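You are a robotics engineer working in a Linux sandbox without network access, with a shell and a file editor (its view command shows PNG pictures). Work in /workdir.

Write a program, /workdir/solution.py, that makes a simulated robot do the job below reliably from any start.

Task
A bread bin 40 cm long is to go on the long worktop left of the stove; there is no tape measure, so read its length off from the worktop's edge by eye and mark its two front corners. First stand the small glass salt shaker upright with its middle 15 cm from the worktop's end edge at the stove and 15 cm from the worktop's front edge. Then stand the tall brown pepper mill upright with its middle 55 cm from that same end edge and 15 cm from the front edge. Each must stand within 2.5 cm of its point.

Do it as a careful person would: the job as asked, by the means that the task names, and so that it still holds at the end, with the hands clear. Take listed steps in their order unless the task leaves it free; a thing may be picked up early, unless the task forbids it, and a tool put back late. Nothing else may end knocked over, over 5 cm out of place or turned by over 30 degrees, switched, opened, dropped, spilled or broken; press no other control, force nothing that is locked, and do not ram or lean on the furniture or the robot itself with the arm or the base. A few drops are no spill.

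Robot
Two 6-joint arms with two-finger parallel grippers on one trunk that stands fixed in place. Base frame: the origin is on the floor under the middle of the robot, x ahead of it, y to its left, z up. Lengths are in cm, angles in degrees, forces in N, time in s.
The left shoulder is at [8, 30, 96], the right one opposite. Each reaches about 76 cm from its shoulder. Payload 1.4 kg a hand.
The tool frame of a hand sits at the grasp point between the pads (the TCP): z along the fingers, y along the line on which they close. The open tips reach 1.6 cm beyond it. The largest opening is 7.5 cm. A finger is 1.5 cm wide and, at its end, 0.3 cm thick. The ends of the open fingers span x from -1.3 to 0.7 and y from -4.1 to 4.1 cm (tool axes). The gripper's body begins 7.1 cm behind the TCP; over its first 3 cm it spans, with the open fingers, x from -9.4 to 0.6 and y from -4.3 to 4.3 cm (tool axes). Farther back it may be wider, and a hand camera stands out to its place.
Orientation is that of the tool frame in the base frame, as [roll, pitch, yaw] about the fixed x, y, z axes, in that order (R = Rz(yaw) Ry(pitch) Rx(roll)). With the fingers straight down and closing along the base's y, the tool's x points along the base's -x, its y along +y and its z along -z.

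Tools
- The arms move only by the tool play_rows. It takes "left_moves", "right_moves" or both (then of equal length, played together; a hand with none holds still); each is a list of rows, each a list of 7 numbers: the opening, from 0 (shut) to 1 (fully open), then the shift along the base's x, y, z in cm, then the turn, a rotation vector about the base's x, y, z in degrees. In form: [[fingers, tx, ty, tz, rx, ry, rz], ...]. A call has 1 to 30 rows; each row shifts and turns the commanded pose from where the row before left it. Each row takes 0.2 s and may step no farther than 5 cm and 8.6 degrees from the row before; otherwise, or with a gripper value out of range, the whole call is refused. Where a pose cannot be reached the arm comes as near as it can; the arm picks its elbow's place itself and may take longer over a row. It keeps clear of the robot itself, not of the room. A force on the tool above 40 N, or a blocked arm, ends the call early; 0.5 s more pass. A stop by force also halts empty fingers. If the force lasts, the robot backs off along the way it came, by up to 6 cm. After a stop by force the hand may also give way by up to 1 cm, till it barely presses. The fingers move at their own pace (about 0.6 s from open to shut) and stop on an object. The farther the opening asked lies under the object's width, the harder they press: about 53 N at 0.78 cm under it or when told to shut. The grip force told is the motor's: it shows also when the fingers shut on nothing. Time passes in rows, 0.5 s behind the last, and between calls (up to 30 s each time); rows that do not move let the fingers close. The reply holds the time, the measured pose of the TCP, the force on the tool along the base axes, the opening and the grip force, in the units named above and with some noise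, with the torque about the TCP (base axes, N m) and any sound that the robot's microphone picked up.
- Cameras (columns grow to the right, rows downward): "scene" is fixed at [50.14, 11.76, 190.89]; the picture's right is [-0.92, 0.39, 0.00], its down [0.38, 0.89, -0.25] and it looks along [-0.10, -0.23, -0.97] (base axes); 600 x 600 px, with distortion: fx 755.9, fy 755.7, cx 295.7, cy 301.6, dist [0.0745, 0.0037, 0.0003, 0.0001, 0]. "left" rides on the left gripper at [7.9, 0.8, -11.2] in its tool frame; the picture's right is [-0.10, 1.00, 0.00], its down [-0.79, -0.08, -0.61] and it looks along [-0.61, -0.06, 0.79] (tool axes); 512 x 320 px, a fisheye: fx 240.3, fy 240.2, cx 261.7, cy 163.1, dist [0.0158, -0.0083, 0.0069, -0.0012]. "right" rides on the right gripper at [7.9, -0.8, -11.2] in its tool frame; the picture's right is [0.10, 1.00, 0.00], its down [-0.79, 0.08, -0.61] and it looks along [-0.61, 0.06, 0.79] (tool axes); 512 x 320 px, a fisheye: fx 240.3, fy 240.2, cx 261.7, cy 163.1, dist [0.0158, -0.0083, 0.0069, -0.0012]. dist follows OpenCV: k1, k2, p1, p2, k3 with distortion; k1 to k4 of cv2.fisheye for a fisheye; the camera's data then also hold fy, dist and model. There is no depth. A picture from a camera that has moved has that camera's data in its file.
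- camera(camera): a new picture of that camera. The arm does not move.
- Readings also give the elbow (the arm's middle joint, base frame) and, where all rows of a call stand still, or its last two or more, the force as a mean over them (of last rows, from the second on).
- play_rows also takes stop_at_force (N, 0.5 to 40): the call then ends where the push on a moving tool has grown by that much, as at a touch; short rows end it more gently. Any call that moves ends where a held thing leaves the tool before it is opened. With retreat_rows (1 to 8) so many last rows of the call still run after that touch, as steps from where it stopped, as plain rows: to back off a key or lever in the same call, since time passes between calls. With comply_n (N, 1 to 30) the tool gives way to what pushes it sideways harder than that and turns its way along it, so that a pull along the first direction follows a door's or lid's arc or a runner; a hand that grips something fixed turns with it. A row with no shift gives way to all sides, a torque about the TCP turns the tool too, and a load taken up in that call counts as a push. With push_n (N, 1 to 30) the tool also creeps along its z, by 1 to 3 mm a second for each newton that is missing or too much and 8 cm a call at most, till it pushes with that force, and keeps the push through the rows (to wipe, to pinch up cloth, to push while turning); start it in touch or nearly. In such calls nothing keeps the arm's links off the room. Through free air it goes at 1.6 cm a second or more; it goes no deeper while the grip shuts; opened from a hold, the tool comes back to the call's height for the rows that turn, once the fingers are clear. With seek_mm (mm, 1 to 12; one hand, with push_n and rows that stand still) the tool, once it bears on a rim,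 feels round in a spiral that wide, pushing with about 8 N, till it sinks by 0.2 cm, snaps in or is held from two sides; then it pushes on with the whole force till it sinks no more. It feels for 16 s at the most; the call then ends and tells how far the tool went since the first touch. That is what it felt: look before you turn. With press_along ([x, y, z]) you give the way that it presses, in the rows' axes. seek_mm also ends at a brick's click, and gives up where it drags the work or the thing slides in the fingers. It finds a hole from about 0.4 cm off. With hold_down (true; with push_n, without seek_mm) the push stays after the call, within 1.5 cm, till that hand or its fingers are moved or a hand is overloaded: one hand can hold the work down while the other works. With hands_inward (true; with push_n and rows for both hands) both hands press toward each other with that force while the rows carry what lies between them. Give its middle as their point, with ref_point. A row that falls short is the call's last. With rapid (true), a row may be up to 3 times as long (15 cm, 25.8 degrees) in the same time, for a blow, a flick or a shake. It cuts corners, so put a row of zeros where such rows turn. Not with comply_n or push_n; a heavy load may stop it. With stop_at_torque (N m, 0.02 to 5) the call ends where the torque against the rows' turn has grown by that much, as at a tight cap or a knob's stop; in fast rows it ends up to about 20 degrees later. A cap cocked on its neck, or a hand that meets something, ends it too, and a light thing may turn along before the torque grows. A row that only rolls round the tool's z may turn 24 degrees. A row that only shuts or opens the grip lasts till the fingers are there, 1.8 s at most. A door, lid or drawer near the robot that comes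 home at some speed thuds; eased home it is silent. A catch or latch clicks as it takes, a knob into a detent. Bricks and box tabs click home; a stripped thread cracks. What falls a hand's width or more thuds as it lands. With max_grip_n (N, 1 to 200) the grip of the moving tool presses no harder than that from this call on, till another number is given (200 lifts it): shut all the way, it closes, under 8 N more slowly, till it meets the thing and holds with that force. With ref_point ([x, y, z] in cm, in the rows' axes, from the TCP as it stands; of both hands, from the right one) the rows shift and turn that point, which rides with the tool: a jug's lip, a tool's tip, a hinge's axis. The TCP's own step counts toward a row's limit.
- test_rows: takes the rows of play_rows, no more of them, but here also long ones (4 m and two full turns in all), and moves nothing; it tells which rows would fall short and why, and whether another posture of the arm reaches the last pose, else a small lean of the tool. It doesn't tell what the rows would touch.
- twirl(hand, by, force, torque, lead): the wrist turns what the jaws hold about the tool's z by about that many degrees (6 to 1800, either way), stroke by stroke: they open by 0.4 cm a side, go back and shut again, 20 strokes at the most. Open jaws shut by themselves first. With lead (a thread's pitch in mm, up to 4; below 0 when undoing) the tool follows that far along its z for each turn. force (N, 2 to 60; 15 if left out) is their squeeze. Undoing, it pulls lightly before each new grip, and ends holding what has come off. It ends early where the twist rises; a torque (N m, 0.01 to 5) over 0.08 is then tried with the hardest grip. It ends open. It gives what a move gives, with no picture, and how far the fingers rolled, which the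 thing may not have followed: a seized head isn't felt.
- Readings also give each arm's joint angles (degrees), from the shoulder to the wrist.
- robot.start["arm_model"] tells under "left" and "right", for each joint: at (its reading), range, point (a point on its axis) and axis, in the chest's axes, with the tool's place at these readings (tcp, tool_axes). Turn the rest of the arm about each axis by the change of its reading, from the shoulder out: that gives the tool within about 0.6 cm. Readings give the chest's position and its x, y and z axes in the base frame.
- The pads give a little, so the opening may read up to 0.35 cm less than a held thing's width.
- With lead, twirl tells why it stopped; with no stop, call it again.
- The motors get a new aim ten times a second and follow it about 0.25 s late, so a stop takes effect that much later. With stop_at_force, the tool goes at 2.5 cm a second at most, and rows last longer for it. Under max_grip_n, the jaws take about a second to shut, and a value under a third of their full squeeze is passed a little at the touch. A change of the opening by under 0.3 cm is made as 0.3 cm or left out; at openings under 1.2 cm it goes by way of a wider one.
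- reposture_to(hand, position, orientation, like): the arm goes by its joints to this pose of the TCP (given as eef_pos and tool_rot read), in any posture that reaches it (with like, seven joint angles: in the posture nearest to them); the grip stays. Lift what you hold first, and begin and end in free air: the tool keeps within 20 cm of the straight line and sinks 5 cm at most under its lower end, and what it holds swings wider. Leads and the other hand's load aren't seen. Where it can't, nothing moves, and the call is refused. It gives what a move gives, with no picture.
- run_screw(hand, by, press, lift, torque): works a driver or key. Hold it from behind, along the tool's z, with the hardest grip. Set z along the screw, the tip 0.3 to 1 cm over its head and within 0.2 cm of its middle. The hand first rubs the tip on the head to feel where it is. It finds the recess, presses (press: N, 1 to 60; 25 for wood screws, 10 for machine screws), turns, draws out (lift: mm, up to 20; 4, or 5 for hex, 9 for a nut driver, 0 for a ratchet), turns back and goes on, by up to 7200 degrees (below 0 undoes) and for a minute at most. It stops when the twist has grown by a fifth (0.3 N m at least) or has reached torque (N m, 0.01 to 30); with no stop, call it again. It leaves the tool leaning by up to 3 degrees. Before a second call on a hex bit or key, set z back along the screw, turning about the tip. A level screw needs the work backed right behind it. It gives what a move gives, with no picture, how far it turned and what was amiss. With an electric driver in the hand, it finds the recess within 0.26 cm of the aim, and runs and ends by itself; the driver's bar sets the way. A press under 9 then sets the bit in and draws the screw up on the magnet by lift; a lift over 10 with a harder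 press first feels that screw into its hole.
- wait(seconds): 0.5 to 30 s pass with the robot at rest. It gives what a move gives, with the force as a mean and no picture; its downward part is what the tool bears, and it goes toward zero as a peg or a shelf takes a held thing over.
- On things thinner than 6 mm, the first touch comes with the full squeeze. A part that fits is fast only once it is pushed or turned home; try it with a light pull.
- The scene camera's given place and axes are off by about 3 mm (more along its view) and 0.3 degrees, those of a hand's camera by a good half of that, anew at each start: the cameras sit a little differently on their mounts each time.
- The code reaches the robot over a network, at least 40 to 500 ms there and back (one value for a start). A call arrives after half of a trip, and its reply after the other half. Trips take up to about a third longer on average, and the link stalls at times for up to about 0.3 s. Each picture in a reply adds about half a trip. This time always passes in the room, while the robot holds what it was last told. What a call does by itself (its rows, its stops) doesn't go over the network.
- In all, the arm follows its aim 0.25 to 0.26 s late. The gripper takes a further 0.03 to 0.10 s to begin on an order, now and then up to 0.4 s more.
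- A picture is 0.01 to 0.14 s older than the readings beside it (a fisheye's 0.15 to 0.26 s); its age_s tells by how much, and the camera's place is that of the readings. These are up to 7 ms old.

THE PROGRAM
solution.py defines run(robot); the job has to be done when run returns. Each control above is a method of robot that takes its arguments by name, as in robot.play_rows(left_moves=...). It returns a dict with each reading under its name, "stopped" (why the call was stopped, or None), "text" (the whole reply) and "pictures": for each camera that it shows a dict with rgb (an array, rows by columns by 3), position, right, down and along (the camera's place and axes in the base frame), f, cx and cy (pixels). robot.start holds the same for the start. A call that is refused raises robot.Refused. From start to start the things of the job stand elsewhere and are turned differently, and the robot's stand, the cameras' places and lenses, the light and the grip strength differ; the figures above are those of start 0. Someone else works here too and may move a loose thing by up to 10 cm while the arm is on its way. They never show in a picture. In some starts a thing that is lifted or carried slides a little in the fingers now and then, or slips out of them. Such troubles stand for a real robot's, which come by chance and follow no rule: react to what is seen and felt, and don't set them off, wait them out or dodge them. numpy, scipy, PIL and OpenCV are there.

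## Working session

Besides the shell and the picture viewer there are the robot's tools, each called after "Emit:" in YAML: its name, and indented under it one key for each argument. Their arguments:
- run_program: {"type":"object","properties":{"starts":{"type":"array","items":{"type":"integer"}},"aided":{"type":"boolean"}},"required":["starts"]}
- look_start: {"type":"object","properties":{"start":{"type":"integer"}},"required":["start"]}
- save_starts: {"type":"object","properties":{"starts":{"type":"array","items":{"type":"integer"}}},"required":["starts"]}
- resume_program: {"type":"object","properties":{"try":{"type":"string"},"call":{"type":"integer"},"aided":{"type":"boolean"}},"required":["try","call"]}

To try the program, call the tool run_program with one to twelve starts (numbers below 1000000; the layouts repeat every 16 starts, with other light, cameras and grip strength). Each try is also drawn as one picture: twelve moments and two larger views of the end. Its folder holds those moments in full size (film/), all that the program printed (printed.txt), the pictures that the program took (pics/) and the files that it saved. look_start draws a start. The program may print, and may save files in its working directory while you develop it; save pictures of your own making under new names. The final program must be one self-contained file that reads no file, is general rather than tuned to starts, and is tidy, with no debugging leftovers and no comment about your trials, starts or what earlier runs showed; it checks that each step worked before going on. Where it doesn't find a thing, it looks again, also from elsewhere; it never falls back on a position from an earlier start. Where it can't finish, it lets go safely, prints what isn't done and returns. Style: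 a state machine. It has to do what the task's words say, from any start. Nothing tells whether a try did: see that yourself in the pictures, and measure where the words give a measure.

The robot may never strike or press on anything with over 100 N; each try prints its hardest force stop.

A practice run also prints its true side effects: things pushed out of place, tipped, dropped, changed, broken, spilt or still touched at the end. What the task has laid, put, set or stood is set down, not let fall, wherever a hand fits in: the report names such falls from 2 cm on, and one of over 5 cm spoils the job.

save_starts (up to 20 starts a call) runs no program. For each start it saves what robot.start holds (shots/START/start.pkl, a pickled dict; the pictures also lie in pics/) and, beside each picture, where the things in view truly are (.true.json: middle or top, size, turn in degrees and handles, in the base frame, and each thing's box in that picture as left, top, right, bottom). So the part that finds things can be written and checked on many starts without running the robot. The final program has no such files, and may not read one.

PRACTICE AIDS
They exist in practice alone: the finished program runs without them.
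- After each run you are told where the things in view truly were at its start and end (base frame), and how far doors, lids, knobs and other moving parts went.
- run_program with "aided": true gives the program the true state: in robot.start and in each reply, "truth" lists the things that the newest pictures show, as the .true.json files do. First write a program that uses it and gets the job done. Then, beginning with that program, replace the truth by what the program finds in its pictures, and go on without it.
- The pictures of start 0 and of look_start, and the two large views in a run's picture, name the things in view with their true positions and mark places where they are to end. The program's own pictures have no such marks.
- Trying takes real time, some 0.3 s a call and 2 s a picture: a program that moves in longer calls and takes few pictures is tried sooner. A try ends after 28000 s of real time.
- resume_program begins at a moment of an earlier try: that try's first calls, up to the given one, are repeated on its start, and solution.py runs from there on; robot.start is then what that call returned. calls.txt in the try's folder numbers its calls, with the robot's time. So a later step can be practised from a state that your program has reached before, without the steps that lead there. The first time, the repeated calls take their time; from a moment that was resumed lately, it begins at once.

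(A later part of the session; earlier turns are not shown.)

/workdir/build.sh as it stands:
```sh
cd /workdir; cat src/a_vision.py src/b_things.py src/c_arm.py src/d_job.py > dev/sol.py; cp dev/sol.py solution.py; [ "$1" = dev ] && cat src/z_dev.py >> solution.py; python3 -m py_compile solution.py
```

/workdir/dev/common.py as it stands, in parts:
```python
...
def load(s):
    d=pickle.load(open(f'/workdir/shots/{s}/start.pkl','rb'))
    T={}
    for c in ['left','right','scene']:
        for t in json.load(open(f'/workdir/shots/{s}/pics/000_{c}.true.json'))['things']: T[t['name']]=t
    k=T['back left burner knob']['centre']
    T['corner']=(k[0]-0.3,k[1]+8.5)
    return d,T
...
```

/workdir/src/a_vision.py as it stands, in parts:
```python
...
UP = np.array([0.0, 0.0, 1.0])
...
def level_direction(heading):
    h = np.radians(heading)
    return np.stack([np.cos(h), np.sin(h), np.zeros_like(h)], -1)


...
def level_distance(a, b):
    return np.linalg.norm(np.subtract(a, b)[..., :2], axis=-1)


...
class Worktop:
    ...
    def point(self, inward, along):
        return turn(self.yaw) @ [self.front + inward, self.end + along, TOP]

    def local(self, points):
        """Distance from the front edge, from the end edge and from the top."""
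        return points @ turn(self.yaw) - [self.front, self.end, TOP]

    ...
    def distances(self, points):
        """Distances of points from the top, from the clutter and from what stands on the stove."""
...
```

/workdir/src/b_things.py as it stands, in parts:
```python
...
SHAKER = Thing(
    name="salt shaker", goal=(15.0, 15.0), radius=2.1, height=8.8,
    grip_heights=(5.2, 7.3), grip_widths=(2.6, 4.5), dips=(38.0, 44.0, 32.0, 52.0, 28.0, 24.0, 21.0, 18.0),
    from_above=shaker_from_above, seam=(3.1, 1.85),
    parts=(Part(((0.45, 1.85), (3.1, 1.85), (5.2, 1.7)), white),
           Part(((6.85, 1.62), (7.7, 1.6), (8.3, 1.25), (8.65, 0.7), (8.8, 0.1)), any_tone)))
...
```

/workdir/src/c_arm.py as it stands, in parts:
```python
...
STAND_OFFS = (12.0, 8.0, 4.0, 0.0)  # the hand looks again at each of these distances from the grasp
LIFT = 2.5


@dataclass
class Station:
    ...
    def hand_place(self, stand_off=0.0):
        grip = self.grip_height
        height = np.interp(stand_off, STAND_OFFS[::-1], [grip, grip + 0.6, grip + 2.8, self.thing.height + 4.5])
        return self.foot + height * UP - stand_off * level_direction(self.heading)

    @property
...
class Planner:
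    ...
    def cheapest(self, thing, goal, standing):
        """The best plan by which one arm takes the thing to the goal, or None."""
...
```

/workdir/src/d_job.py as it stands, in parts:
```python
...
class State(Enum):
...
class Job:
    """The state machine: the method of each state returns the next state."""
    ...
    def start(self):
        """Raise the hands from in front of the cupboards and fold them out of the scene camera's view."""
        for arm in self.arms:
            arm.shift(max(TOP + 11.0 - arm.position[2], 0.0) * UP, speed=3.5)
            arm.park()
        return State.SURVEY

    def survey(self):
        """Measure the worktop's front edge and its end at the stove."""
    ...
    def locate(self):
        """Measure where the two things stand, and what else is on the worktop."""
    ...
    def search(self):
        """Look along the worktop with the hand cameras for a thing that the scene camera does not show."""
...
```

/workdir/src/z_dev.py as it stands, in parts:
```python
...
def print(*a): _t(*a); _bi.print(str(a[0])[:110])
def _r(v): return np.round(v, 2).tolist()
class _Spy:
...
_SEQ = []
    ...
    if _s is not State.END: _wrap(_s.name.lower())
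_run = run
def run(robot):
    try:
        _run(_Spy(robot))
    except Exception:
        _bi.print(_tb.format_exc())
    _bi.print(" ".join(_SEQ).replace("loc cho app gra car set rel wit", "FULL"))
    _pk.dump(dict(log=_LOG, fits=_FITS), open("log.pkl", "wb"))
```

Emit:
run_program:
  starts: [16,17,18,19,20,21,22,23,24,25,26,27]
  aided: true

```text
start 16: the program ran to its end; ended at 115 s after 86 calls; force stops 0; side effects: none; picture: runs/010_start16/film.png
truly, at the start (base frame, cm): salt shaker middle [54.7, -0.2, 95.8], turned 176.0 degrees; pepper mill middle [63.3, 8.3, 100.4], turned -48.0 degrees; back left burner knob middle [40.3, -51.5, 83.8], turned to 0.0 degrees (shut 0.0, open 165.0); front left burner knob middle [40.3, -61.5, 83.8], turned to 0.0 degrees (shut 0.0, open 165.0); burner grate middle [57.2, -60.0, 92.2], turned -90.0 degrees; right base cupboard door middle [45.9, 37.1, 51.5], turned to 0.0 degrees (shut 0.0, open 108.0); frying pan middle [52.9, -69.2, 97.8], turned -118.0 degrees; garlic dish middle [74.5, -30.0, 93.7], turned -90.0 degrees; top drawer middle [70.2, -12.9, 78.5], slid to 0.0 (shut 0.0, open 57.5)
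truly, at the end (base frame, cm): salt shaker middle [55.5, -28.3, 95.8], turned 148.0 degrees; worktop top [77.0, 26.6, 91.4], turned -90.0 degrees; pepper mill middle [55.2, 11.8, 100.4], turned -48.0 degrees; back left burner knob middle [40.3, -51.5, 83.8], turned to 0.0 degrees (shut 0.0, open 165.0); front left burner knob middle [40.3, -61.5, 83.8], turned to 0.0 degrees (shut 0.0, open 165.0); frying pan middle [52.9, -69.2, 97.8], turned -118.0 degrees
truly, parts that move: back left burner knob turns from 0 (shut) to 165 (open) degrees: 0 at the start, 0 to 0 on the way, 0 at the end; front left burner knob turns from 0 (shut) to 165 (open) degrees: 0 at the start, 0 to 0 on the way, 0 at the end; right base cupboard door turns from 0 (shut) to 108 (open) degrees: 0 at the start, 0 to 0 on the way, 0 at the end; top drawer slides from 0 (shut) to 575 (open) mm: 0 at the start, 0 to 0 on the way, 0 at the end; second drawer slides from 0 (shut) to 575 (open) mm: 0 at the start, 0 to 0 on the way, 0 at the end; timer dial turns from 0 (shut) to 355 (open) degrees: 0 at the start, 0 to 0 on the way, 0 at the end
Done: the salt shaker stands 0.2 cm from its point.
Done: the pepper mill stands 0.2 cm from its point.
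sta sur FULL FULL loc cho rep

start 17: the program ran to its end; ended at 114 s after 81 calls; force stops 0; side effects: none; picture: runs/010_start17/film.png
truly, at the start (base frame, cm): salt shaker middle [56.9, -1.8, 95.8], turned 58.0 degrees; worktop top [72.0, 31.6, 91.4], turned -90.0 degrees; pepper mill middle [50.1, 9.8, 100.4], turned 107.0 degrees; back left burner knob middle [35.3, -46.5, 83.8], turned to 0.0 degrees (shut 0.0, open 165.0); front left burner knob middle [35.3, -56.5, 83.8], turned to 0.0 degrees (shut 0.0, open 165.0); burner grate middle [52.2, -55.0, 92.2], turned -90.0 degrees; frying pan middle [47.9, -64.2, 97.8], turned -118.0 degrees; wooden spoon middle [50.2, -68.1, 98.5], turned -123.0 degrees; right base cupboard door middle [40.9, 42.1, 51.5], turned to 0.0 degrees (shut 0.0, open 108.0); oven knob middle [35.3, -76.7, 83.8], turned to 0.0 degrees (shut 0.0, open 265.0); garlic dish middle [69.5, -25.0, 93.7], turned -90.0 degrees
truly, at the end (base frame, cm): salt shaker middle [50.7, -22.5, 95.8], turned 38.0 degrees; worktop top [72.0, 31.6, 91.4], turned -90.0 degrees; pepper mill middle [50.6, 16.9, 100.4], turned 116.0 degrees; back left burner knob middle [35.3, -46.5, 83.8], turned to 0.0 degrees (shut 0.0, open 165.0); front left burner knob middle [35.3, -56.5, 83.8], turned to 0.0 degrees (shut 0.0, open 165.0); frying pan middle [47.9, -64.2, 97.8], turned -118.0 degrees; burner grate middle [52.2, -55.0, 92.2], turned -90.0 degrees; wooden spoon middle [50.2, -68.1, 98.5], turned -123.0 degrees
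truly, parts that move: back left burner knob turns from 0 (shut) to 165 (open) degrees: 0 at the start, 0 to 0 on the way, 0 at the end; front left burner knob turns from 0 (shut) to 165 (open) degrees: 0 at the start, 0 to 0 on the way, 0 at the end; right base cupboard door turns from 0 (shut) to 108 (open) degrees: 0 at the start, 0 to 0 on the way, 0 at the end; oven knob turns from 0 (shut) to 265 (open) degrees: 0 at the start, 0 to 0 on the way, 0 at the end; top drawer slides from 0 (shut) to 575 (open) mm: 0 at the start, 0 to 0 on the way, 0 at the end; second drawer slides from 0 (shut) to 575 (open) mm: 0 at the start, 0 to 0 on the way, 0 at the end; timer dial turns from 0 (shut) to 355 (open) degrees: 0 at the start, 0 to 0 on the way, 0 at the end
Done: the salt shaker stands 0.6 cm from its point.
Done: the pepper mill stands 0.6 cm from its point.
sta sur FULL FULL loc cho rep

start 18: the program ran to its end; ended at 102 s after 75 calls; force stops 0; side effects: none; picture: runs/010_start18/film.png
truly, at the start (base frame, cm): salt shaker middle [46.7, -9.6, 95.8], turned -171.0 degrees; worktop top [72.0, 36.6, 91.4], turned -90.0 degrees; pepper mill middle [46.4, 10.8, 100.4], turned 6.0 degrees; back left burner knob middle [35.3, -41.5, 83.8], turned to 0.0 degrees (shut 0.0, open 165.0); front left burner knob middle [35.3, -51.5, 83.8], turned to 0.0 degrees (shut 0.0, open 165.0); burner grate middle [52.2, -50.0, 92.2], turned -90.0 degrees; frying pan middle [47.9, -59.2, 97.8], turned -118.0 degrees; wooden spoon middle [50.2, -63.1, 98.5], turned -123.0 degrees; oven knob middle [35.3, -71.7, 83.8], turned to 0.0 degrees (shut 0.0, open 265.0); right base cupboard door middle [40.9, 47.1, 51.5], turned to 0.0 degrees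 (shut 0.0, open 108.0); garlic dish middle [69.5, -20.0, 93.7], turned -90.0 degrees
truly, at the end (base frame, cm): salt shaker middle [50.5, -17.7, 95.8], turned 178.0 degrees; worktop top [72.0, 36.6, 91.4], turned -90.0 degrees; pepper mill middle [50.0, 21.2, 100.4], turned 21.0 degrees; back left burner knob middle [35.3, -41.5, 83.8], turned to 0.0 degrees (shut 0.0, open 165.0); front left burner knob middle [35.3, -51.5, 83.8], turned to 0.0 degrees (shut 0.0, open 165.0); frying pan middle [47.9, -59.2, 97.8], turned -118.0 degrees; burner grate middle [52.2, -50.0, 92.2], turned -90.0 degrees; wooden spoon middle [50.2, -63.1, 98.5], turned -123.0 degrees
truly, parts that move: back left burner knob turns from 0 (shut) to 165 (open) degrees: 0 at the start, 0 to 0 on the way, 0 at the end; front left burner knob turns from 0 (shut) to 165 (open) degrees: 0 at the start, 0 to 0 on the way, 0 at the end; oven knob turns from 0 (shut) to 265 (open) degrees: 0 at the start, 0 to 0 on the way, 0 at the end; right base cupboard door turns from 0 (shut) to 108 (open) degrees: 0 at the start, 0 to 0 on the way, 0 at the end; top drawer slides from 0 (shut) to 575 (open) mm: 0 at the start, 0 to 0 on the way, 0 at the end; second drawer slides from 0 (shut) to 575 (open) mm: 0 at the start, 0 to 0 on the way, 0 at the end
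Done: the salt shaker stands 0.7 cm from its point.
Done: the pepper mill stands 0.7 cm from its point.
sta sur FULL FULL loc cho rep

start 19: the program ran to its end; ended at 96 s after 79 calls; force stops 0; side effects: none; picture: runs/010_start19/film.png
truly, at the start (base frame, cm): salt shaker middle [71.3, -9.3, 95.8], turned 0.0 degrees; pepper mill middle [62.8, 14.2, 100.4], turned -40.0 degrees; back left burner knob middle [40.3, -51.5, 83.8], turned to 0.0 degrees (shut 0.0, open 165.0); front left burner knob middle [40.3, -61.5, 83.8], turned to 0.0 degrees (shut 0.0, open 165.0); burner grate middle [57.2, -60.0, 92.2], turned -90.0 degrees; right base cupboard door middle [45.9, 37.1, 51.5], turned to 0.0 degrees (shut 0.0, open 108.0); frying pan middle [52.9, -69.2, 97.8], turned -118.0 degrees; garlic dish middle [74.5, -30.0, 93.7], turned -90.0 degrees; top drawer middle [70.2, -12.9, 78.5], slid to 0.0 (shut 0.0, open 57.5); chilli dish middle [73.5, -18.0, 93.7], turned -90.0 degrees
truly, at the end (base frame, cm): salt shaker middle [55.2, -27.7, 95.8], turned -23.0 degrees; worktop top [77.0, 26.6, 91.4], turned -90.0 degrees; pepper mill middle [55.5, 11.8, 100.4], turned -45.0 degrees; back left burner knob middle [40.3, -51.5, 83.8], turned to 0.0 degrees (shut 0.0, open 165.0)
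truly, parts that move: back left burner knob turns from 0 (shut) to 165 (open) degrees: 0 at the start, 0 to 0 on the way, 0 at the end; front left burner knob turns from 0 (shut) to 165 (open) degrees: 0 at the start, 0 to 0 on the way, 0 at the end; right base cupboard door turns from 0 (shut) to 108 (open) degrees: 0 at the start, 0 to 0 on the way, 0 at the end; top drawer slides from 0 (shut) to 575 (open) mm: 0 at the start, 0 to 0 on the way, 0 at the end; second drawer slides from 0 (shut) to 575 (open) mm: 0 at the start, 0 to 0 on the way, 0 at the end; timer dial turns from 0 (shut) to 355 (open) degrees: 0 at the start, 0 to 0 on the way, 0 at the end
Done: the salt shaker stands 0.4 cm from its point.
Done: the pepper mill stands 0.5 cm from its point.
sta sur FULL FULL loc cho rep

start 20: the program ran to its end; ended at 100 s after 80 calls; force stops 0; side effects: none; picture: runs/010_start20/film.png
truly, at the start (base frame, cm): salt shaker middle [59.7, 0.8, 95.8], turned 19.0 degrees; worktop top [82.0, 41.7, 91.4], turned -90.0 degrees; pepper mill middle [63.9, 13.1, 100.4], turned 138.0 degrees; back left burner knob middle [45.3, -36.5, 83.8], turned to 0.0 degrees (shut 0.0, open 165.0); front left burner knob middle [45.3, -46.5, 83.8], turned to 0.0 degrees (shut 0.0, open 165.0); burner grate middle [62.2, -45.0, 92.2], turned -90.0 degrees; frying pan middle [57.9, -54.2, 97.8], turned -118.0 degrees; wooden spoon middle [60.2, -58.1, 98.5], turned -123.0 degrees; oven knob middle [45.3, -66.7, 83.8], turned to 0.0 degrees (shut 0.0, open 265.0); garlic dish middle [79.5, -15.0, 93.7], turned -90.0 degrees; right base cupboard door middle [50.9, 52.1, 51.5], turned to 0.0 degrees (shut 0.0, open 108.0); chopping board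 middle [84.7, 31.0, 92.0], turned -87.0 degrees
truly, at the end (base frame, cm): salt shaker middle [60.8, -12.5, 95.8], turned 7.0 degrees; worktop top [82.0, 41.7, 91.4], turned -90.0 degrees; pepper mill middle [60.3, 26.5, 100.4], turned 151.0 degrees; back left burner knob middle [45.3, -36.5, 83.8], turned to 0.0 degrees (shut 0.0, open 165.0); front left burner knob middle [45.3, -46.5, 83.8], turned to 0.0 degrees (shut 0.0, open 165.0); frying pan middle [57.9, -54.2, 97.8], turned -118.0 degrees
truly, parts that move: back left burner knob turns from 0 (shut) to 165 (open) degrees: 0 at the start, 0 to 0 on the way, 0 at the end; front left burner knob turns from 0 (shut) to 165 (open) degrees: 0 at the start, 0 to 0 on the way, 0 at the end; oven knob turns from 0 (shut) to 265 (open) degrees: 0 at the start, 0 to 0 on the way, 0 at the end; right base cupboard door turns from 0 (shut) to 108 (open) degrees: 0 at the start, 0 to 0 on the way, 0 at the end; top drawer slides from 0 (shut) to 575 (open) mm: 0 at the start, 0 to 0 on the way, 0 at the end; second drawer slides from 0 (shut) to 575 (open) mm: 0 at the start, 0 to 0 on the way, 0 at the end
Done: the salt shaker stands 0.9 cm from its point.
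Done: the pepper mill stands 0.5 cm from its point.
sta sur FULL FULL loc cho rep

start 21: the program ran to its end; ended at 98 s after 74 calls; force stops 0; side effects: none; picture: runs/010_start21/film.png
truly, at the start (base frame, cm): salt shaker middle [54.0, -3.5, 95.8], turned -79.0 degrees; worktop top [67.0, 36.6, 91.4], turned -90.0 degrees; pepper mill middle [49.9, 28.6, 100.4], turned 142.0 degrees; back left burner knob middle [30.3, -41.5, 83.8], turned to 0.0 degrees (shut 0.0, open 165.0); front left burner knob middle [30.3, -51.5, 83.8], turned to 0.0 degrees (shut 0.0, open 165.0); frying pan middle [42.9, -59.2, 97.8], turned -118.0 degrees; burner grate middle [47.2, -50.0, 92.2], turned -90.0 degrees; wooden spoon middle [45.2, -63.1, 98.5], turned -123.0 degrees; oven knob middle [30.3, -71.7, 83.8], turned to 0.0 degrees (shut 0.0, open 265.0); chopping board middle [69.7, 26.0, 92.0], turned -87.0 degrees; lemon middle [71.0, 36.0, 95.4], turned -60.0 degrees
truly, at the end (base frame, cm): salt shaker middle [46.0, -17.8, 95.8], turned -90.0 degrees; worktop top [67.0, 36.6, 91.4], turned -90.0 degrees; pepper mill middle [45.4, 22.5, 100.4], turned 133.0 degrees; frying pan middle [42.9, -59.2, 97.8], turned -118.0 degrees; back left burner knob middle [30.3, -41.5, 83.8], turned to 0.0 degrees (shut 0.0, open 165.0); burner grate middle [47.2, -50.0, 92.2], turned -90.0 degrees; front left burner knob middle [30.3, -51.5, 83.8], turned to 0.0 degrees (shut 0.0, open 165.0); wooden spoon middle [45.2, -63.1, 98.5], turned -123.0 degrees
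truly, parts that move: back left burner knob turns from 0 (shut) to 165 (open) degrees: 0 at the start, 0 to 0 on the way, 0 at the end; front left burner knob turns from 0 (shut) to 165 (open) degrees: 0 at the start, 0 to 0 on the way, 0 at the end; oven knob turns from 0 (shut) to 265 (open) degrees: 0 at the start, 0 to 0 on the way, 0 at the end; top drawer slides from 0 (shut) to 575 (open) mm: 0 at the start, 0 to 0 on the way, 0 at the end; second drawer slides from 0 (shut) to 575 (open) mm: 0 at the start, 0 to 0 on the way, 0 at the end; timer dial turns from 0 (shut) to 355 (open) degrees: 0 at the start, 0 to 0 on the way, 0 at the end
Done: the salt shaker stands 1.1 cm from its point.
Done: the pepper mill stands 0.5 cm from its point.
sta sur FULL FULL loc cho rep

start 22: the program ran to its end; ended at 125 s after 80 calls; force stops 0; side effects: none; picture: runs/010_start22/film.png
truly, at the start (base frame, cm): salt shaker middle [65.2, 21.0, 95.8], turned -15.0 degrees; worktop top [67.0, 56.6, 91.4], turned -90.0 degrees; pepper mill middle [50.3, 46.8, 100.4], turned -45.0 degrees; oven knob middle [30.3, -51.7, 83.8], turned to 0.0 degrees (shut 0.0, open 265.0); wooden spoon middle [45.2, -43.1, 98.5], turned -123.0 degrees; front left burner knob middle [30.3, -31.5, 83.8], turned to 0.0 degrees (shut 0.0, open 165.0); frying pan middle [42.9, -39.2, 97.8], turned -118.0 degrees; burner grate middle [47.2, -30.0, 92.2], turned -90.0 degrees; front right burner knob middle [30.3, -71.9, 83.8], turned to 0.0 degrees (shut 0.0, open 165.0); back left burner knob middle [30.3, -21.5, 83.8], turned to 0.0 degrees (shut 0.0, open 165.0); burner grate middle [47.2, -73.8, 92.2], turned -90.0 degrees; chilli dish middle [63.5, 12.0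, 93.7], turned -90.0 degrees; top drawer middle [60.2, 17.1, 78.5], slid to 0.0 (shut 0.0, open 57.5); back right burner knob middle [30.3, -81.9, 83.8], turned to 0.0 degrees (shut 0.0, open 165.0); chopping board middle [69.7, 46.0, 92.0], turned -87.0 degrees
truly, at the end (base frame, cm): salt shaker middle [45.8, 1.6, 95.8], turned -46.0 degrees; worktop top [67.0, 56.6, 91.4], turned -90.0 degrees; pepper mill middle [45.3, 41.9, 100.4], turned -47.0 degrees; wooden spoon middle [45.2, -43.1, 98.5], turned -123.0 degrees; frying pan middle [42.9, -39.2, 97.8], turned -118.0 degrees; front left burner knob middle [30.3, -31.5, 83.8], turned to 0.0 degrees (shut 0.0, open 165.0); burner grate middle [47.2, -30.0, 92.2], turned -90.0 degrees; oven knob middle [30.3, -51.7, 83.8], turned to 0.0 degrees (shut 0.0, open 265.0); back left burner knob middle [30.3, -21.5, 83.8], turned to 0.0 degrees (shut 0.0, open 165.0)
truly, parts that move: oven knob turns from 0 (shut) to 265 (open) degrees: 0 at the start, 0 to 0 on the way, 0 at the end; front left burner knob turns from 0 (shut) to 165 (open) degrees: 0 at the start, 0 to 0 on the way, 0 at the end; front right burner knob turns from 0 (shut) to 165 (open) degrees: 0 at the start, 0 to 0 on the way, 0 at the end; back left burner knob turns from 0 (shut) to 165 (open) degrees: 0 at the start, 0 to 0 on the way, 0 at the end; top drawer slides from 0 (shut) to 575 (open) mm: 0 at the start, 0 to 0 on the way, 0 at the end; back right burner knob turns from 0 (shut) to 165 (open) degrees: 0 at the start, 0 to 0 on the way, 0 at the end; timer dial turns from 0 (shut) to 355 (open) degrees: 0 at the start, 0 to 0 on the way, 0 at the end
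Done: the salt shaker stands 0.7 cm from its point.
Done: the pepper mill stands 0.4 cm from its point.
sta sur FULL FULL loc cho rep

start 23: the program ran to its end; ended at 115 s after 84 calls; force stops 0; side effects: none; picture: runs/010_start23/film.png
truly, at the start (base frame, cm): salt shaker middle [55.6, -8.3, 95.8], turned -38.0 degrees; pepper mill middle [52.5, 20.3, 100.4], turned -125.0 degrees; back left burner knob middle [35.3, -36.5, 83.8], turned to 0.0 degrees (shut 0.0, open 165.0); front left burner knob middle [35.3, -46.5, 83.8], turned to 0.0 degrees (shut 0.0, open 165.0); burner grate middle [52.2, -45.0, 92.2], turned -90.0 degrees; frying pan middle [47.9, -54.2, 97.8], turned -118.0 degrees; oven knob middle [35.3, -66.7, 83.8], turned to 0.0 degrees (shut 0.0, open 265.0); wooden spoon middle [50.2, -58.1, 98.5], turned -123.0 degrees; right base cupboard door middle [40.9, 52.1, 51.5], turned to 0.0 degrees (shut 0.0, open 108.0)
truly, at the end (base frame, cm): salt shaker middle [50.6, -13.1, 95.8], turned -41.0 degrees; worktop top [72.0, 41.6, 91.4], turned -90.0 degrees; pepper mill middle [50.2, 26.8, 100.4], turned -118.0 degrees; back left burner knob middle [35.3, -36.5, 83.8], turned to 0.0 degrees (shut 0.0, open 165.0); front left burner knob middle [35.3, -46.5, 83.8], turned to 0.0 degrees (shut 0.0, open 165.0); frying pan middle [47.9, -54.2, 97.8], turned -118.0 degrees; burner grate middle [52.2, -45.0, 92.2], turned -90.0 degrees; wooden spoon middle [50.2, -58.1, 98.5], turned -123.0 degrees
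truly, parts that move: back left burner knob turns from 0 (shut) to 165 (open) degrees: 0 at the start, 0 to 0 on the way, 0 at the end; front left burner knob turns from 0 (shut) to 165 (open) degrees: 0 at the start, 0 to 0 on the way, 0 at the end; oven knob turns from 0 (shut) to 265 (open) degrees: 0 at the start, 0 to 0 on the way, 0 at the end; right base cupboard door turns from 0 (shut) to 108 (open) degrees: 0 at the start, 0 to 0 on the way, 0 at the end; top drawer slides from 0 (shut) to 575 (open) mm: 0 at the start, 0 to 0 on the way, 0 at the end; second drawer slides from 0 (shut) to 575 (open) mm: 0 at the start, 0 to 0 on the way, 0 at the end
Done: the salt shaker stands 0.5 cm from its point.
Done: the pepper mill stands 0.2 cm from its point.
sta sur FULL FULL loc cho rep

start 24: the program ran to its end; ended at 102 s after 79 calls; force stops 0; side effects: none; picture: runs/010_start24/film.png
truly, at the start (base frame, cm): salt shaker middle [58.8, -7.6, 95.8], turned 150.0 degrees; pepper mill middle [60.4, 9.1, 100.4], turned -53.0 degrees; back left burner knob middle [45.3, -46.5, 83.8], turned to 0.0 degrees (shut 0.0, open 165.0); front left burner knob middle [45.3, -56.5, 83.8], turned to 0.0 degrees (shut 0.0, open 165.0); burner grate middle [62.2, -55.0, 92.2], turned -90.0 degrees; frying pan middle [57.9, -64.2, 97.8], turned -118.0 degrees; garlic dish middle [79.5, -25.0, 93.7], turned -90.0 degrees; right base cupboard door middle [50.9, 42.1, 51.5], turned to 0.0 degrees (shut 0.0, open 108.0); chilli dish middle [78.5, -13.0, 93.7], turned -90.0 degrees; wooden spoon middle [60.2, -68.1, 98.5], turned -123.0 degrees; top drawer middle [75.2, -7.9, 78.5], slid to 0.0 (shut 0.0, open 57.5); chopping board middle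 [84.7, 21.0, 92.0], turned -87.0 degrees
truly, at the end (base frame, cm): salt shaker middle [61.0, -23.0, 95.8], turned 134.0 degrees; worktop top [82.0, 31.6, 91.4], turned -90.0 degrees; pepper mill middle [60.1, 16.0, 100.4], turned -46.0 degrees; back left burner knob middle [45.3, -46.5, 83.8], turned to 0.0 degrees (shut 0.0, open 165.0); front left burner knob middle [45.3, -56.5, 83.8], turned to 0.0 degrees (shut 0.0, open 165.0)
truly, parts that move: back left burner knob turns from 0 (shut) to 165 (open) degrees: 0 at the start, 0 to 0 on the way, 0 at the end; front left burner knob turns from 0 (shut) to 165 (open) degrees: 0 at the start, 0 to 0 on the way, 0 at the end; right base cupboard door turns from 0 (shut) to 108 (open) degrees: 0 at the start, 0 to 0 on the way, 0 at the end; top drawer slides from 0 (shut) to 575 (open) mm: 0 at the start, 0 to 0 on the way, 0 at the end; second drawer slides from 0 (shut) to 575 (open) mm: 0 at the start, 0 to 0 on the way, 0 at the end
Done: the salt shaker stands 0.7 cm from its point.
Done: the pepper mill stands 1.0 cm from its point.
sta sur FULL FULL loc cho rep

start 25: the program ran to its end; ended at 103 s after 80 calls; force stops 0; side effects: none; picture: runs/010_start25/film.png
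truly, at the start (base frame, cm): salt shaker middle [50.2, -2.8, 95.8], turned 157.0 degrees; worktop top [72.0, 41.6, 91.4], turned -90.0 degrees; pepper mill middle [56.1, 14.3, 100.4], turned 145.0 degrees; back left burner knob middle [35.3, -36.5, 83.8], turned to 0.0 degrees (shut 0.0, open 165.0); front left burner knob middle [35.3, -46.5, 83.8], turned to 0.0 degrees (shut 0.0, open 165.0); burner grate middle [52.2, -45.0, 92.2], turned -90.0 degrees; frying pan middle [47.9, -54.2, 97.8], turned -118.0 degrees; oven knob middle [35.3, -66.7, 83.8], turned to 0.0 degrees (shut 0.0, open 265.0); wooden spoon middle [50.2, -58.1, 98.5], turned -123.0 degrees; right base cupboard door middle [40.9, 52.1, 51.5], turned to 0.0 degrees (shut 0.0, open 108.0)
truly, at the end (base frame, cm): salt shaker middle [50.8, -13.0, 95.8], turned 146.0 degrees; worktop top [72.0, 41.6, 91.4], turned -90.0 degrees; pepper mill middle [49.5, 26.6, 100.4], turned 158.0 degrees; back left burner knob middle [35.3, -36.5, 83.8], turned to 0.0 degrees (shut 0.0, open 165.0); front left burner knob middle [35.3, -46.5, 83.8], turned to 0.0 degrees (shut 0.0, open 165.0); frying pan middle [47.9, -54.2, 97.8], turned -118.0 degrees; burner grate middle [52.2, -45.0, 92.2], turned -90.0 degrees; wooden spoon middle [50.2, -58.1, 98.5], turned -123.0 degrees
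truly, parts that move: back left burner knob turns from 0 (shut) to 165 (open) degrees: 0 at the start, 0 to 0 on the way, 0 at the end; front left burner knob turns from 0 (shut) to 165 (open) degrees: 0 at the start, 0 to 0 on the way, 0 at the end; oven knob turns from 0 (shut) to 265 (open) degrees: 0 at the start, 0 to 0 on the way, 0 at the end; right base cupboard door turns from 0 (shut) to 108 (open) degrees: 0 at the start, 0 to 0 on the way, 0 at the end; top drawer slides from 0 (shut) to 575 (open) mm: 0 at the start, 0 to 0 on the way, 0 at the end; second drawer slides from 0 (shut) to 575 (open) mm: 0 at the start, 0 to 0 on the way, 0 at the end
Done: the salt shaker stands 0.7 cm from its point.
Done: the pepper mill stands 0.5 cm from its point.
sta sur FULL FULL loc cho rep

start 26: the program ran to its end; ended at 132 s after 101 calls; force stops 0; side effects: none; picture: runs/010_start26/film.png
truly, at the start (base frame, cm): salt shaker middle [53.7, -1.9, 95.8], turned 159.0 degrees; worktop top [72.0, 41.6, 91.4], turned -90.0 degrees; pepper mill middle [53.4, 13.4, 100.4], turned 107.0 degrees; back left burner knob middle [35.3, -36.5, 83.8], turned to 0.0 degrees (shut 0.0, open 165.0); front left burner knob middle [35.3, -46.5, 83.8], turned to 0.0 degrees (shut 0.0, open 165.0); burner grate middle [52.2, -45.0, 92.2], turned -90.0 degrees; frying pan middle [47.9, -54.2, 97.8], turned -118.0 degrees; oven knob middle [35.3, -66.7, 83.8], turned to 0.0 degrees (shut 0.0, open 265.0); wooden spoon middle [50.2, -58.1, 98.5], turned -123.0 degrees; right base cupboard door middle [40.9, 52.1, 51.5], turned to 0.0 degrees (shut 0.0, open 108.0)
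truly, at the end (base frame, cm): salt shaker middle [50.8, -13.2, 95.8], turned 151.0 degrees; worktop top [72.0, 41.6, 91.4], turned -90.0 degrees; pepper mill middle [50.4, 26.7, 100.4], turned 124.0 degrees; back left burner knob middle [35.3, -36.5, 83.8], turned to 0.0 degrees (shut 0.0, open 165.0); front left burner knob middle [35.3, -46.5, 83.8], turned to 0.0 degrees (shut 0.0, open 165.0); frying pan middle [47.9, -54.2, 97.8], turned -118.0 degrees; burner grate middle [52.2, -45.0, 92.2], turned -90.0 degrees; wooden spoon middle [50.2, -58.1, 98.5], turned -123.0 degrees
truly, parts that move: back left burner knob turns from 0 (shut) to 165 (open) degrees: 0 at the start, 0 to 0 on the way, 0 at the end; front left burner knob turns from 0 (shut) to 165 (open) degrees: 0 at the start, 0 to 0 on the way, 0 at the end; oven knob turns from 0 (shut) to 265 (open) degrees: 0 at the start, 0 to 0 on the way, 0 at the end; right base cupboard door turns from 0 (shut) to 108 (open) degrees: 0 at the start, 0 to 0 on the way, 0 at the end; top drawer slides from 0 (shut) to 575 (open) mm: 0 at the start, 0 to 0 on the way, 0 at the end; second drawer slides from 0 (shut) to 575 (open) mm: 0 at the start, 0 to 0 on the way, 0 at the end
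Done: the salt shaker stands 0.8 cm from its point.
Done: the pepper mill stands 0.6 cm from its point.
sta sur FULL FULL FULL loc cho rep

start 27: the program ran to its end; ended at 125 s after 103 calls; force stops 0; side effects: none; picture: runs/010_start27/film.png
truly, at the start (base frame, cm): salt shaker middle [53.3, -6.5, 95.8], turned -98.0 degrees; worktop top [72.0, 31.6, 91.4], turned -90.0 degrees; pepper mill middle [56.6, 13.4, 100.4], turned 155.0 degrees; back left burner knob middle [35.3, -46.5, 83.8], turned to 0.0 degrees (shut 0.0, open 165.0); front left burner knob middle [35.3, -56.5, 83.8], turned to 0.0 degrees (shut 0.0, open 165.0); burner grate middle [52.2, -55.0, 92.2], turned -90.0 degrees; frying pan middle [47.9, -64.2, 97.8], turned -118.0 degrees; wooden spoon middle [50.2, -68.1, 98.5], turned -123.0 degrees; oven knob middle [35.3, -76.7, 83.8], turned to 0.0 degrees (shut 0.0, open 265.0); right base cupboard door middle [40.9, 42.1, 51.5], turned to 0.0 degrees (shut 0.0, open 108.0); garlic dish middle [69.5, -25.0, 93.7], turned -90.0 degrees; chopping board middle [74.7, 21.0, 92.0], turned -87.0 degrees
truly, at the end (base frame, cm): salt shaker middle [50.2, -22.8, 95.8], turned -115.0 degrees; worktop top [72.0, 31.6, 91.4], turned -90.0 degrees; pepper mill middle [50.0, 16.8, 100.4], turned 155.0 degrees; back left burner knob middle [35.3, -46.5, 83.8], turned to 0.0 degrees (shut 0.0, open 165.0); front left burner knob middle [35.3, -56.5, 83.8], turned to 0.0 degrees (shut 0.0, open 165.0); frying pan middle [47.9, -64.2, 97.8], turned -118.0 degrees; burner grate middle [52.2, -55.0, 92.2], turned -90.0 degrees; wooden spoon middle [50.2, -68.1, 98.5], turned -123.0 degrees
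truly, parts that move: back left burner knob turns from 0 (shut) to 165 (open) degrees: 0 at the start, 0 to 0 on the way, 0 at the end; front left burner knob turns from 0 (shut) to 165 (open) degrees: 0 at the start, 0 to 0 on the way, 0 at the end; oven knob turns from 0 (shut) to 265 (open) degrees: 0 at the start, 0 to 0 on the way, 0 at the end; right base cupboard door turns from 0 (shut) to 108 (open) degrees: 0 at the start, 0 to 0 on the way, 0 at the end; top drawer slides from 0 (shut) to 575 (open) mm: 0 at the start, 0 to 0 on the way, 0 at the end; second drawer slides from 0 (shut) to 575 (open) mm: 0 at the start, 0 to 0 on the way, 0 at the end
Done: the salt shaker stands 0.5 cm from its point.
Done: the pepper mill stands 0.4 cm from its point.
sta sur FULL FULL FULL loc cho rep
```

```bash
cd /workdir && cat > dev/moved.py <<'E'
import sys,re,glob
for f in sorted(glob.glob(sys.argv[1])):
    state=None; last={}; out=[]
    for l in open(f):
        p=l.split(None,1)[1].rstrip()
        if re.fullmatch(r'[A-Z_]+',p): state=p
        m=re.search(r'TRUTH (\S+) (salt shaker|pepper mill) \[(.*?)\] (\S+)',p)
        if m:
            v=[float(x) for x in m[3].split(',')]
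            if m[2] in last and state in('START','SURVEY','CHOOSE','APPROACH','GRASP','SEARCH'):
                d=sum((a-b)**2 for a,b in zip(v,last[m[2]]))**.5
                if d>.6: out.append((state,m[1],m[2][:4],round(d,1)))
            if float(m[4])>8: out.append(('tilt',state,m[2][:4],m[4]))
            last[m[2]]=v
    print(f.split('/')[1],out)
E
python3 dev/moved.py 'runs/0[01][089]_*/trace.txt' | grep -v '\[\]'; grep -h "TEXT" runs/010*/trace.txt | cut -c1-140 | sort -k4 | head -20
```

```text
009_start12 [('tilt', 'CARRY', 'salt', '9'), ('tilt', 'SET_DOWN', 'salt', '10')]
1    TEXT 1.6 ['left hand out of reach, approached as far as the arm can: row 5 (row 5: joint 4 at its end (1 is at the shoulder); short by 
1    TEXT 1.6 ['left hand out of reach, approached as far as the arm can: row 5 (row 5: joint 4 at its end (1 is at the shoulder); short by 
3    TEXT 5.7 ['right hand out of reach, approached as far as the arm can: row 5 (row 5: joint 4 at its end (1 is at the shoulder); short by
3    TEXT 5.8 ['right hand out of reach, approached as far as the arm can: row 5 (row 5: joint 4 at its end (1 is at the shoulder); short by
```

```bash
cd /workdir && for s in 26 27; do echo "== $s"; grep -E "off \{|plan|TEXT|width|TRUTH" runs/010_start$s/trace.txt | cut -c1-150; done
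```

```text
== 26
0    TRUTH 0 salt shaker [53.7, -1.9, 95.8] 0
0    TRUTH 0 pepper mill [53.4, 13.4, 100.4] 0
10   off {'pepper mill': [3.27, -13.7], 'salt shaker': [3.58, 11.3]}
10   plan salt shaker right [38.0, 30.08, 20.28, 4.25, 9.0] [49.98, -13.74, 91.4]
22   width 7.51 lead [-0.22, -0.3, -0.42] miss [0.36, 0.18, 0.06] offset [-0.64, -0.23, 0.14] twist [1.28, -0.05, -2.28]
24   width 3.54 lead [-0.17, -0.23, -0.43] miss [0.31, 0.11, 0.07] offset [-0.64, -0.23, 0.14] twist [1.28, -0.05, -2.28]
25    TRUTH 31.7 salt shaker [53.2, -2.3, 95.9] 0
26    TRUTH 33.0 salt shaker [53.3, -2.3, 97.5] 0
27    TRUTH 34.4 salt shaker [51.5, -7.8, 97.8] 1
28    TRUTH 35.9 salt shaker [49.6, -13.6, 98.0] 0
28   width 3.51 lead [0.47, -0.07, 1.16] miss [-0.34, -0.05, 2.8] offset [-0.64, -0.23, 0.14] twist [1.28, -0.05, -2.28]
29    TRUTH 37.0 salt shaker [49.5, -13.6, 97.4] 0
30    TRUTH 38.1 salt shaker [49.6, -13.6, 96.9] 0
32    TRUTH 40.2 salt shaker [49.6, -13.6, 96.1] 1
33    TRUTH 41.5 salt shaker [49.9, -13.5, 95.8] 2
34    TRUTH 42.6 salt shaker [50.2, -13.4, 95.9] 3
35    TRUTH 43.6 salt shaker [50.6, -13.3, 95.9] 4
36   width 3.51 lead [-0.38, -0.25, -0.67] miss [0.51, 0.13, 0.7] offset [-0.64, -0.23, 0.14] twist [1.28, -0.05, -2.28]
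43   off {'pepper mill': [3.28, -13.7], 'salt shaker': [0.78, 0.05]}
43   plan pepper mill left [33.0, -20.23, -4.86, 4.4, 11.0] [50.05, 26.26, 91.4]
55   width 7.51 lead [0.3, 0.0, -0.15] miss [0.04, 0.25, 0.09] offset [-0.07, -0.57, -1.23] twist [-2.15, 2.65, -0.07]
57   width 4.59 lead [0.27, 0.08, -0.14] miss [0.07, 0.17, 0.08] offset [-0.07, -0.57, -1.23] twist [-2.15, 2.65, -0.07]
58    TRUTH 74.9 pepper mill [52.3, 13.9, 100.4] 1
58   width 4.29 lead [0.28, 0.0, 0.32] miss [3.34, -13.45, 2.12] offset [-0.07, -0.57, -1.23] twist [-2.15, 2.65, -0.07]
60    TRUTH 77.1 pepper mill [52.7, 13.8, 100.4] 0
61   width 4.29 lead [-0.06, 0.1, -0.36] miss [3.68, -13.55, 2.09] offset [-0.07, -0.57, -1.23] twist [-2.15, 2.65, -0.07]
68   off {'pepper mill': [2.57, -13.33], 'salt shaker': [0.76, 0.06]}
68   plan pepper mill left [33.0, -20.12, -4.86, 4.44, 11.0] [50.05, 26.26, 91.4]
80   width 7.51 lead [0.05, 0.03, -0.09] miss [-0.06, 0.05, 0.16] offset [-0.36, -0.44, -1.25] twist [-2.2, 2.63, 0.02]
82   width 4.51 lead [0.06, -0.02, -0.2] miss [-0.07, 0.1, 0.27] offset [-0.36, -0.44, -1.25] twist [-2.2, 2.63, 0.02]
83    TRUTH 108.3 pepper mill [52.0, 14.0, 101.2] 3
84    TRUTH 109.6 pepper mill [52.0, 14.0, 102.7] 3
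85    TRUTH 111.1 pepper mill [51.2, 18.9, 103.0] 3
86    TRUTH 112.5 pepper mill [50.1, 24.2, 102.6] 4
87    TRUTH 113.6 pepper mill [49.7, 26.8, 103.1] 3
87   width 4.51 lead [0.21, 0.0, 1.57] miss [-0.22, 0.08, 2.98] offset [-0.36, -0.44, -1.25] twist [-2.2, 2.63, 0.02]
88    TRUTH 114.7 pepper mill [49.4, 26.8, 102.6] 4
89    TRUTH 115.8 pepper mill [49.4, 26.8, 101.7] 4
90    TRUTH 116.9 pepper mill [49.3, 26.8, 101.0] 4
91    TRUTH 117.9 pepper mill [49.4, 26.8, 100.5] 4
92    TRUTH 119.0 pepper mill [49.8, 26.8, 100.5] 2
94    TRUTH 121.2 pepper mill [50.2, 26.7, 100.4] 0
95    TRUTH 122.3 pepper mill [50.5, 26.7, 100.4] 0
96   width 4.51 lead [-0.43, 0.01, -0.43] miss [0.42, 0.07, 0.29] offset [-0.36, -0.44, -1.25] twist [-2.2, 2.63, 0.02]
101   off {'pepper mill': [0.33, -0.48], 'salt shaker': [0.76, 0.01]}
== 27
0    TRUTH 0 salt shaker [53.3, -6.5, 95.8] 0
0    TRUTH 0 pepper mill [56.6, 13.4, 100.4] 0
10   off {'pepper mill': [6.62, -3.74], 'salt shaker': [3.11, 16.73]}
10   plan salt shaker right [38.0, 27.3, 9.64, 4.53, 13.0] [49.68, -22.58, 91.4]
23   width 7.5 lead [-0.17, -0.19, -0.44] miss [0.01, 0.29, -0.07] offset [-0.84, 0.42, -0.69] twist [1.05, 1.19, 1.02]
25   width 3.6 lead [-0.07, -0.13, -0.37] miss [-0.09, 0.23, -0.14] offset [-0.84, 0.42, -0.69] twist [1.05, 1.19, 1.02]
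26    TRUTH 30.3 salt shaker [52.7, -6.6, 96.8] 2
27    TRUTH 31.5 salt shaker [52.8, -6.6, 98.0] 3
28    TRUTH 32.9 salt shaker [51.8, -11.9, 98.3] 3
29    TRUTH 34.3 salt shaker [50.7, -17.4, 98.4] 3
30    TRUTH 35.7 salt shaker [49.7, -22.9, 98.5] 3
30   width 3.6 lead [0.27, -0.05, 1.13] miss [-0.43, 0.16, 2.43] offset [-0.84, 0.42, -0.69] twist [1.05, 1.19, 1.02]
31    TRUTH 36.7 salt shaker [49.6, -22.9, 97.9] 3
32    TRUTH 37.7 salt shaker [49.5, -22.9, 97.4] 2
33    TRUTH 38.8 salt shaker [49.6, -22.9, 96.9] 2
34    TRUTH 39.8 salt shaker [49.6, -22.9, 96.5] 2
35    TRUTH 40.8 salt shaker [49.6, -22.9, 96.0] 1
36    TRUTH 41.8 salt shaker [49.8, -22.9, 95.8] 1
37    TRUTH 42.8 salt shaker [50.1, -22.8, 95.8] 1
38   width 3.6 lead [-0.11, -0.09, -0.59] miss [-0.05, 0.2, -0.29] offset [-0.84, 0.42, -0.69] twist [1.05, 1.19, 1.02]
45   off {'pepper mill': [6.63, -3.74], 'salt shaker': [-0.2, 0.45]}
45   plan pepper mill left [33.0, -18.01, -16.11, 4.26, 7.0] [49.54, 17.42, 91.4]
58   width 7.5 lead [0.07, 0.0, -0.27] miss [-0.47, -0.12, 0.03] offset [-1.4, 0.44, -0.69] twist [-2.57, 1.73, -0.82]
60   width 4.54 lead [0.05, 0.02, -0.29] miss [-0.45, -0.14, 0.05] offset [-1.4, 0.44, -0.69] twist [-2.57, 1.73, -0.82]
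61    TRUTH 72.9 pepper mill [55.5, 13.7, 100.4] 1
61   width 4.26 lead [0.14, -0.02, 0.17] miss [6.09, -3.84, 2.09] offset [-1.4, 0.44, -0.69] twist [-2.57, 1.73, -0.82]
64   width 4.26 lead [-0.08, 0.03, -0.52] miss [6.31, -3.89, 2.11] offset [-1.4, 0.44, -0.69] twist [-2.57, 1.73, -0.82]
71   off {'pepper mill': [5.55, -3.44], 'salt shaker': [-0.2, 0.44]}
71   plan pepper mill left [33.0, -18.06, -16.11, 4.11, 6.0] [49.54, 17.42, 91.4]
84   width 7.46 lead [0.04, -0.09, -0.47] miss [0.1, -0.27, 0.46] offset [-0.8, 0.28, -0.23] twist [-2.73, 1.06, -0.94]
86   width 4.59 lead [0.09, -0.03, -0.4] miss [0.05, -0.33, 0.39] offset [-0.8, 0.28, -0.23] twist [-2.73, 1.06, -0.94]
87    TRUTH 104.9 pepper mill [54.7, 13.7, 101.2] 3
88    TRUTH 106.1 pepper mill [54.8, 13.6, 102.9] 3
89    TRUTH 107.5 pepper mill [50.5, 16.1, 102.3] 4
90    TRUTH 108.3 pepper mill [49.5, 16.9, 102.5] 4
90   width 4.55 lead [0.39, 0.05, 1.64] miss [-0.25, -0.41, 2.88] offset [-0.8, 0.28, -0.23] twist [-2.73, 1.06, -0.94]
91    TRUTH 109.3 pepper mill [49.3, 16.9, 101.8] 4
92    TRUTH 110.3 pepper mill [49.3, 17.0, 101.1] 4
93    TRUTH 111.3 pepper mill [49.3, 17.0, 100.5] 4
95    TRUTH 113.3 pepper mill [49.8, 16.8, 100.5] 2
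96    TRUTH 114.3 pepper mill [50.1, 16.7, 100.5] 2
97    TRUTH 115.3 pepper mill [50.4, 16.7, 100.5] 2
98   width 4.55 lead [-0.36, 0.19, -0.62] miss [0.5, -0.55, 0.78] offset [-0.8, 0.28, -0.23] twist [-2.73, 1.06, -0.94]
99    TRUTH 118.9 pepper mill [50.0, 16.8, 100.4] 0
103   off {'pepper mill': [0.08, -0.36], 'salt shaker': [-0.2, 0.44]}
```

```bash
cd /workdir && cat > dev/moved2.py <<'E'
import sys,glob,pickle,numpy as np
for f in sorted(glob.glob(sys.argv[1])):
    L=pickle.load(open(f,'rb'))['log']
    last={}; out=[]
    for i,(n,kw,r) in enumerate(L):
        held=min(r.get('left_width',7.5),r.get('right_width',7.5))<7
        for t in r.get('truth',[]) or []:
            k=t['name']; c=np.array(t.get('centre',t.get('top',[0,0,0])))
            if sum(u['name']==k for u in r['truth'])>1 or 'grate' in k: continue
            if k in last and not held and np.linalg.norm(c-last[k])>1.0: out.append((i,r.get('t'),k,np.round(c-last[k],1).tolist()))
            last[k]=c
    if out: print(f.split('/')[1],out[:6])
E
python3 dev/moved2.py 'runs/0[01][089]_*/log.pkl'; cat runs/010_start26/calls.txt | head -12 | cut -c1-160; ls runs/010_start26
```

```text
008_start1 [(66, 110.2, 'garlic bulb', [2.0, 52.5, 1.2])]
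008_start14 [(48, 62.3, 'garlic bulb', [2.0, 52.5, 1.2])]
008_start3 [(46, 59.2, 'garlic bulb', [2.0, 52.5, 1.2])]
008_start6 [(62, 108.6, 'garlic bulb', [2.0, 52.5, 1.2])]
009_start0 [(50, 75.4, 'garlic bulb', [2.0, 52.5, 1.2])]
009_start10 [(44, 54.6, 'garlic bulb', [2.0, 52.5, 1.2])]
009_start11 [(47, 64.9, 'garlic bulb', [2.0, 52.5, 1.2])]
009_start12 [(75, 106.8, 'garlic bulb', [2.0, 52.5, 1.2])]
009_start13 [(77, 94.6, 'garlic bulb', [2.0, 52.5, 1.2])]
009_start15 [(44, 65.5, 'garlic bulb', [2.0, 52.5, 1.2])]
009_start2 [(47, 54.8, 'garlic bulb', [2.0, 52.5, 1.2])]
009_start4 [(47, 69.2, 'garlic bulb', [2.0, 52.5, 1.2])]
009_start5 [(76, 92.8, 'garlic bulb', [2.0, 52.5, 1.2])]
009_start7 [(77, 96.4, 'garlic bulb', [2.0, 52.5, 1.2])]
009_start8 [(50, 68.9, 'garlic bulb', [2.0, 52.5, 1.2])]
009_start9 [(42, 60.4, 'garlic bulb', [2.0, 52.5, 1.2])]
010_start16 [(52, 71.1, 'garlic bulb', [2.0, 52.5, 1.2])]
010_start17 [(55, 79.4, 'garlic bulb', [2.0, 52.5, 1.2])]
010_start18 [(48, 66.2, 'garlic bulb', [2.0, 52.5, 1.2])]
010_start19 [(47, 58.8, 'garlic bulb', [2.0, 52.5, 1.2])]
010_start20 [(49, 62.5, 'garlic bulb', [2.0, 52.5, 1.2])]
010_start21 [(44, 60.2, 'garlic bulb', [2.0, 52.5, 1.2])]
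010_start22 [(47, 76.3, 'garlic bulb', [2.0, 52.5, 1.2])]
010_start23 [(44, 64.4, 'garlic bulb', [2.0, 52.5, 1.2])]
010_start24 [(48, 63.6, 'garlic bulb', [2.0, 52.5, 1.2])]
010_start25 [(46, 62.5, 'garlic bulb', [2.0, 52.5, 1.2]), (75, 96.7, 'pepper mill', [-1.0, 0.1, -0.2])]
010_start26 [(43, 58.2, 'garlic bulb', [2.0, 52.5, 1.2])]
010_start27 [(45, 56.5, 'garlic bulb', [2.0, 52.5, 1.2])]
1 1.6 s play_rows
2 3.9 s play_rows
3 5.6 s play_rows
4 7.8 s play_rows
5 8.0 s camera
6 8.9 s camera
7 9.3 s camera
8 9.7 s camera
9 11.4 s test_rows
10 11.5 s test_rows
11 14.5 s play_rows
12 14.7 s camera
calls.txt
film
film.png
log.pkl
pics
printed.txt
solution.py
trace.txt
```

```bash
cd /workdir && cat > dev/stats.py <<'E'
import sys,glob,pickle,re,numpy as np
rows=[]
for f in sorted(glob.glob(sys.argv[1])):
    d=f.rsplit('/',1)[0]
    L=pickle.load(open(f,'rb'))['log']
    T={}
    for n,kw,r in L:
        for t in r.get('truth',[]) or []: T[t['name']]=t
    k=np.array(T['back left burner knob']['centre'])[:2]
    es=np.array(T['salt shaker']['centre'])[:2]-k-[14.7,23.5]; em=np.array(T['pepper mill']['centre'])[:2]-k-[14.7,63.5]
    tr=open(d+'/trace.txt').read()
    off=eval(re.findall(r'off (\{.*\})',tr)[-1])
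    w=eval(re.findall(r'worktop (\[.*\])',tr)[-1])
    rows.append([*es,*em,*(np.array(off['salt shaker'])-es),*(np.array(off['pepper mill'])-em)])
R=np.array(rows); np.set_printoptions(precision=2,suppress=True,linewidth=150)
print(len(R),'cols: salt err xy, mill err xy, salt meas-true, mill meas-true')
print('mean',R.mean(0)); print('std ',R.std(0)); print('min ',R.min(0)); print('max ',R.max(0))
E
python3 dev/stats.py 'runs/0[01][089]_*/log.pkl'
```

```text
28 cols: salt err xy, mill err xy, salt meas-true, mill meas-true
mean [ 0.63 -0.02  0.24 -0.37 -0.18  0.22 -0.04  0.09]
std  [0.34 0.44 0.29 0.38 0.18 0.22 0.08 0.22]
min  [ 0.1  -1.2  -0.5  -1.2  -0.62 -0.24 -0.17 -0.34]
max  [1.3  0.8  0.7  0.5  0.46 0.66 0.12 0.51]
```

```bash
cd /workdir && python3 - <<'E'
import re
p='src/c_arm.py'; s=open(p).read()
s=s.replace('''LIFT = 2.5
''','''LIFT = 2.5
CREEP = 0.35  # the soft arm pushes a thing this far ahead as it bears down on the worktop
''')
s=s.replace('''        return self.foot + height * UP - stand_off * level_direction(self.heading)
''','''        back = stand_off if self.picking else CREEP
        return self.foot + height * UP - back * level_direction(self.heading)
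''')
open(p,'w').write(s)
p='src/z_dev.py'; s=open(p).read()
s=s.replace('''_run = run
def run(robot):
    try:
        _run(_Spy(robot))
''','''_run = run
_MODE = "scramble"
def _scramble(spy):
    rng = np.random.default_rng(int(abs(spy.start["left_eef_pos"][0] * 1e4 + spy.start["right_eef_pos"][2] * 100)))
    job = Job(spy); job.start(); job.survey(); job.locate()
    W = job.worktop; real = {t: t.goal for t in Job.ORDER}
    mover = Job.ORDER[rng.integers(2)]; other = Job.ORDER[mover is SHAKER]
    best = None
    for _ in range(60):
        spot = job.standing[mover] + rng.uniform(4, 10) * level_direction(rng.uniform(0, 360))
        inward, along, _h = W.local(spot)
        if inward < 4 or along < 5 or W.distances(spot[None])[1][0] < mover.radius + .5 or level_distance(spot, job.standing[other]) < 6.0: continue
        ahead = job.standing[other] - spot
        score = level_distance(spot, job.standing[other]) + rng.uniform(0, 6)
        if best is None or score < best[0]:
            if job.planner.cheapest(mover, spot, job.standing): best = (score, inward, along)
    plan = job.planner.plan(mover, W.point(*best[1:]), job.standing)
    _bi.print("scramble", mover.name, _r(plan.place.foot[:2]), "other", _r(job.standing[other][:2]))
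    job.plan, job.arm = plan, plan.pick.arm
    state = State.APPROACH
    while state is not State.LOCATE: state = getattr(job, state.name.lower())()
    spy.start = {**spy.start, **spy.wait(seconds=0.5)}
    _SEQ.append("|")
def run(robot):
    try:
        spy = _Spy(robot)
        if _MODE == "scramble": _scramble(spy)
        _run(spy)
''')
open(p,'w').write(s)
E
sh build.sh dev
```

```text
(no output)
```

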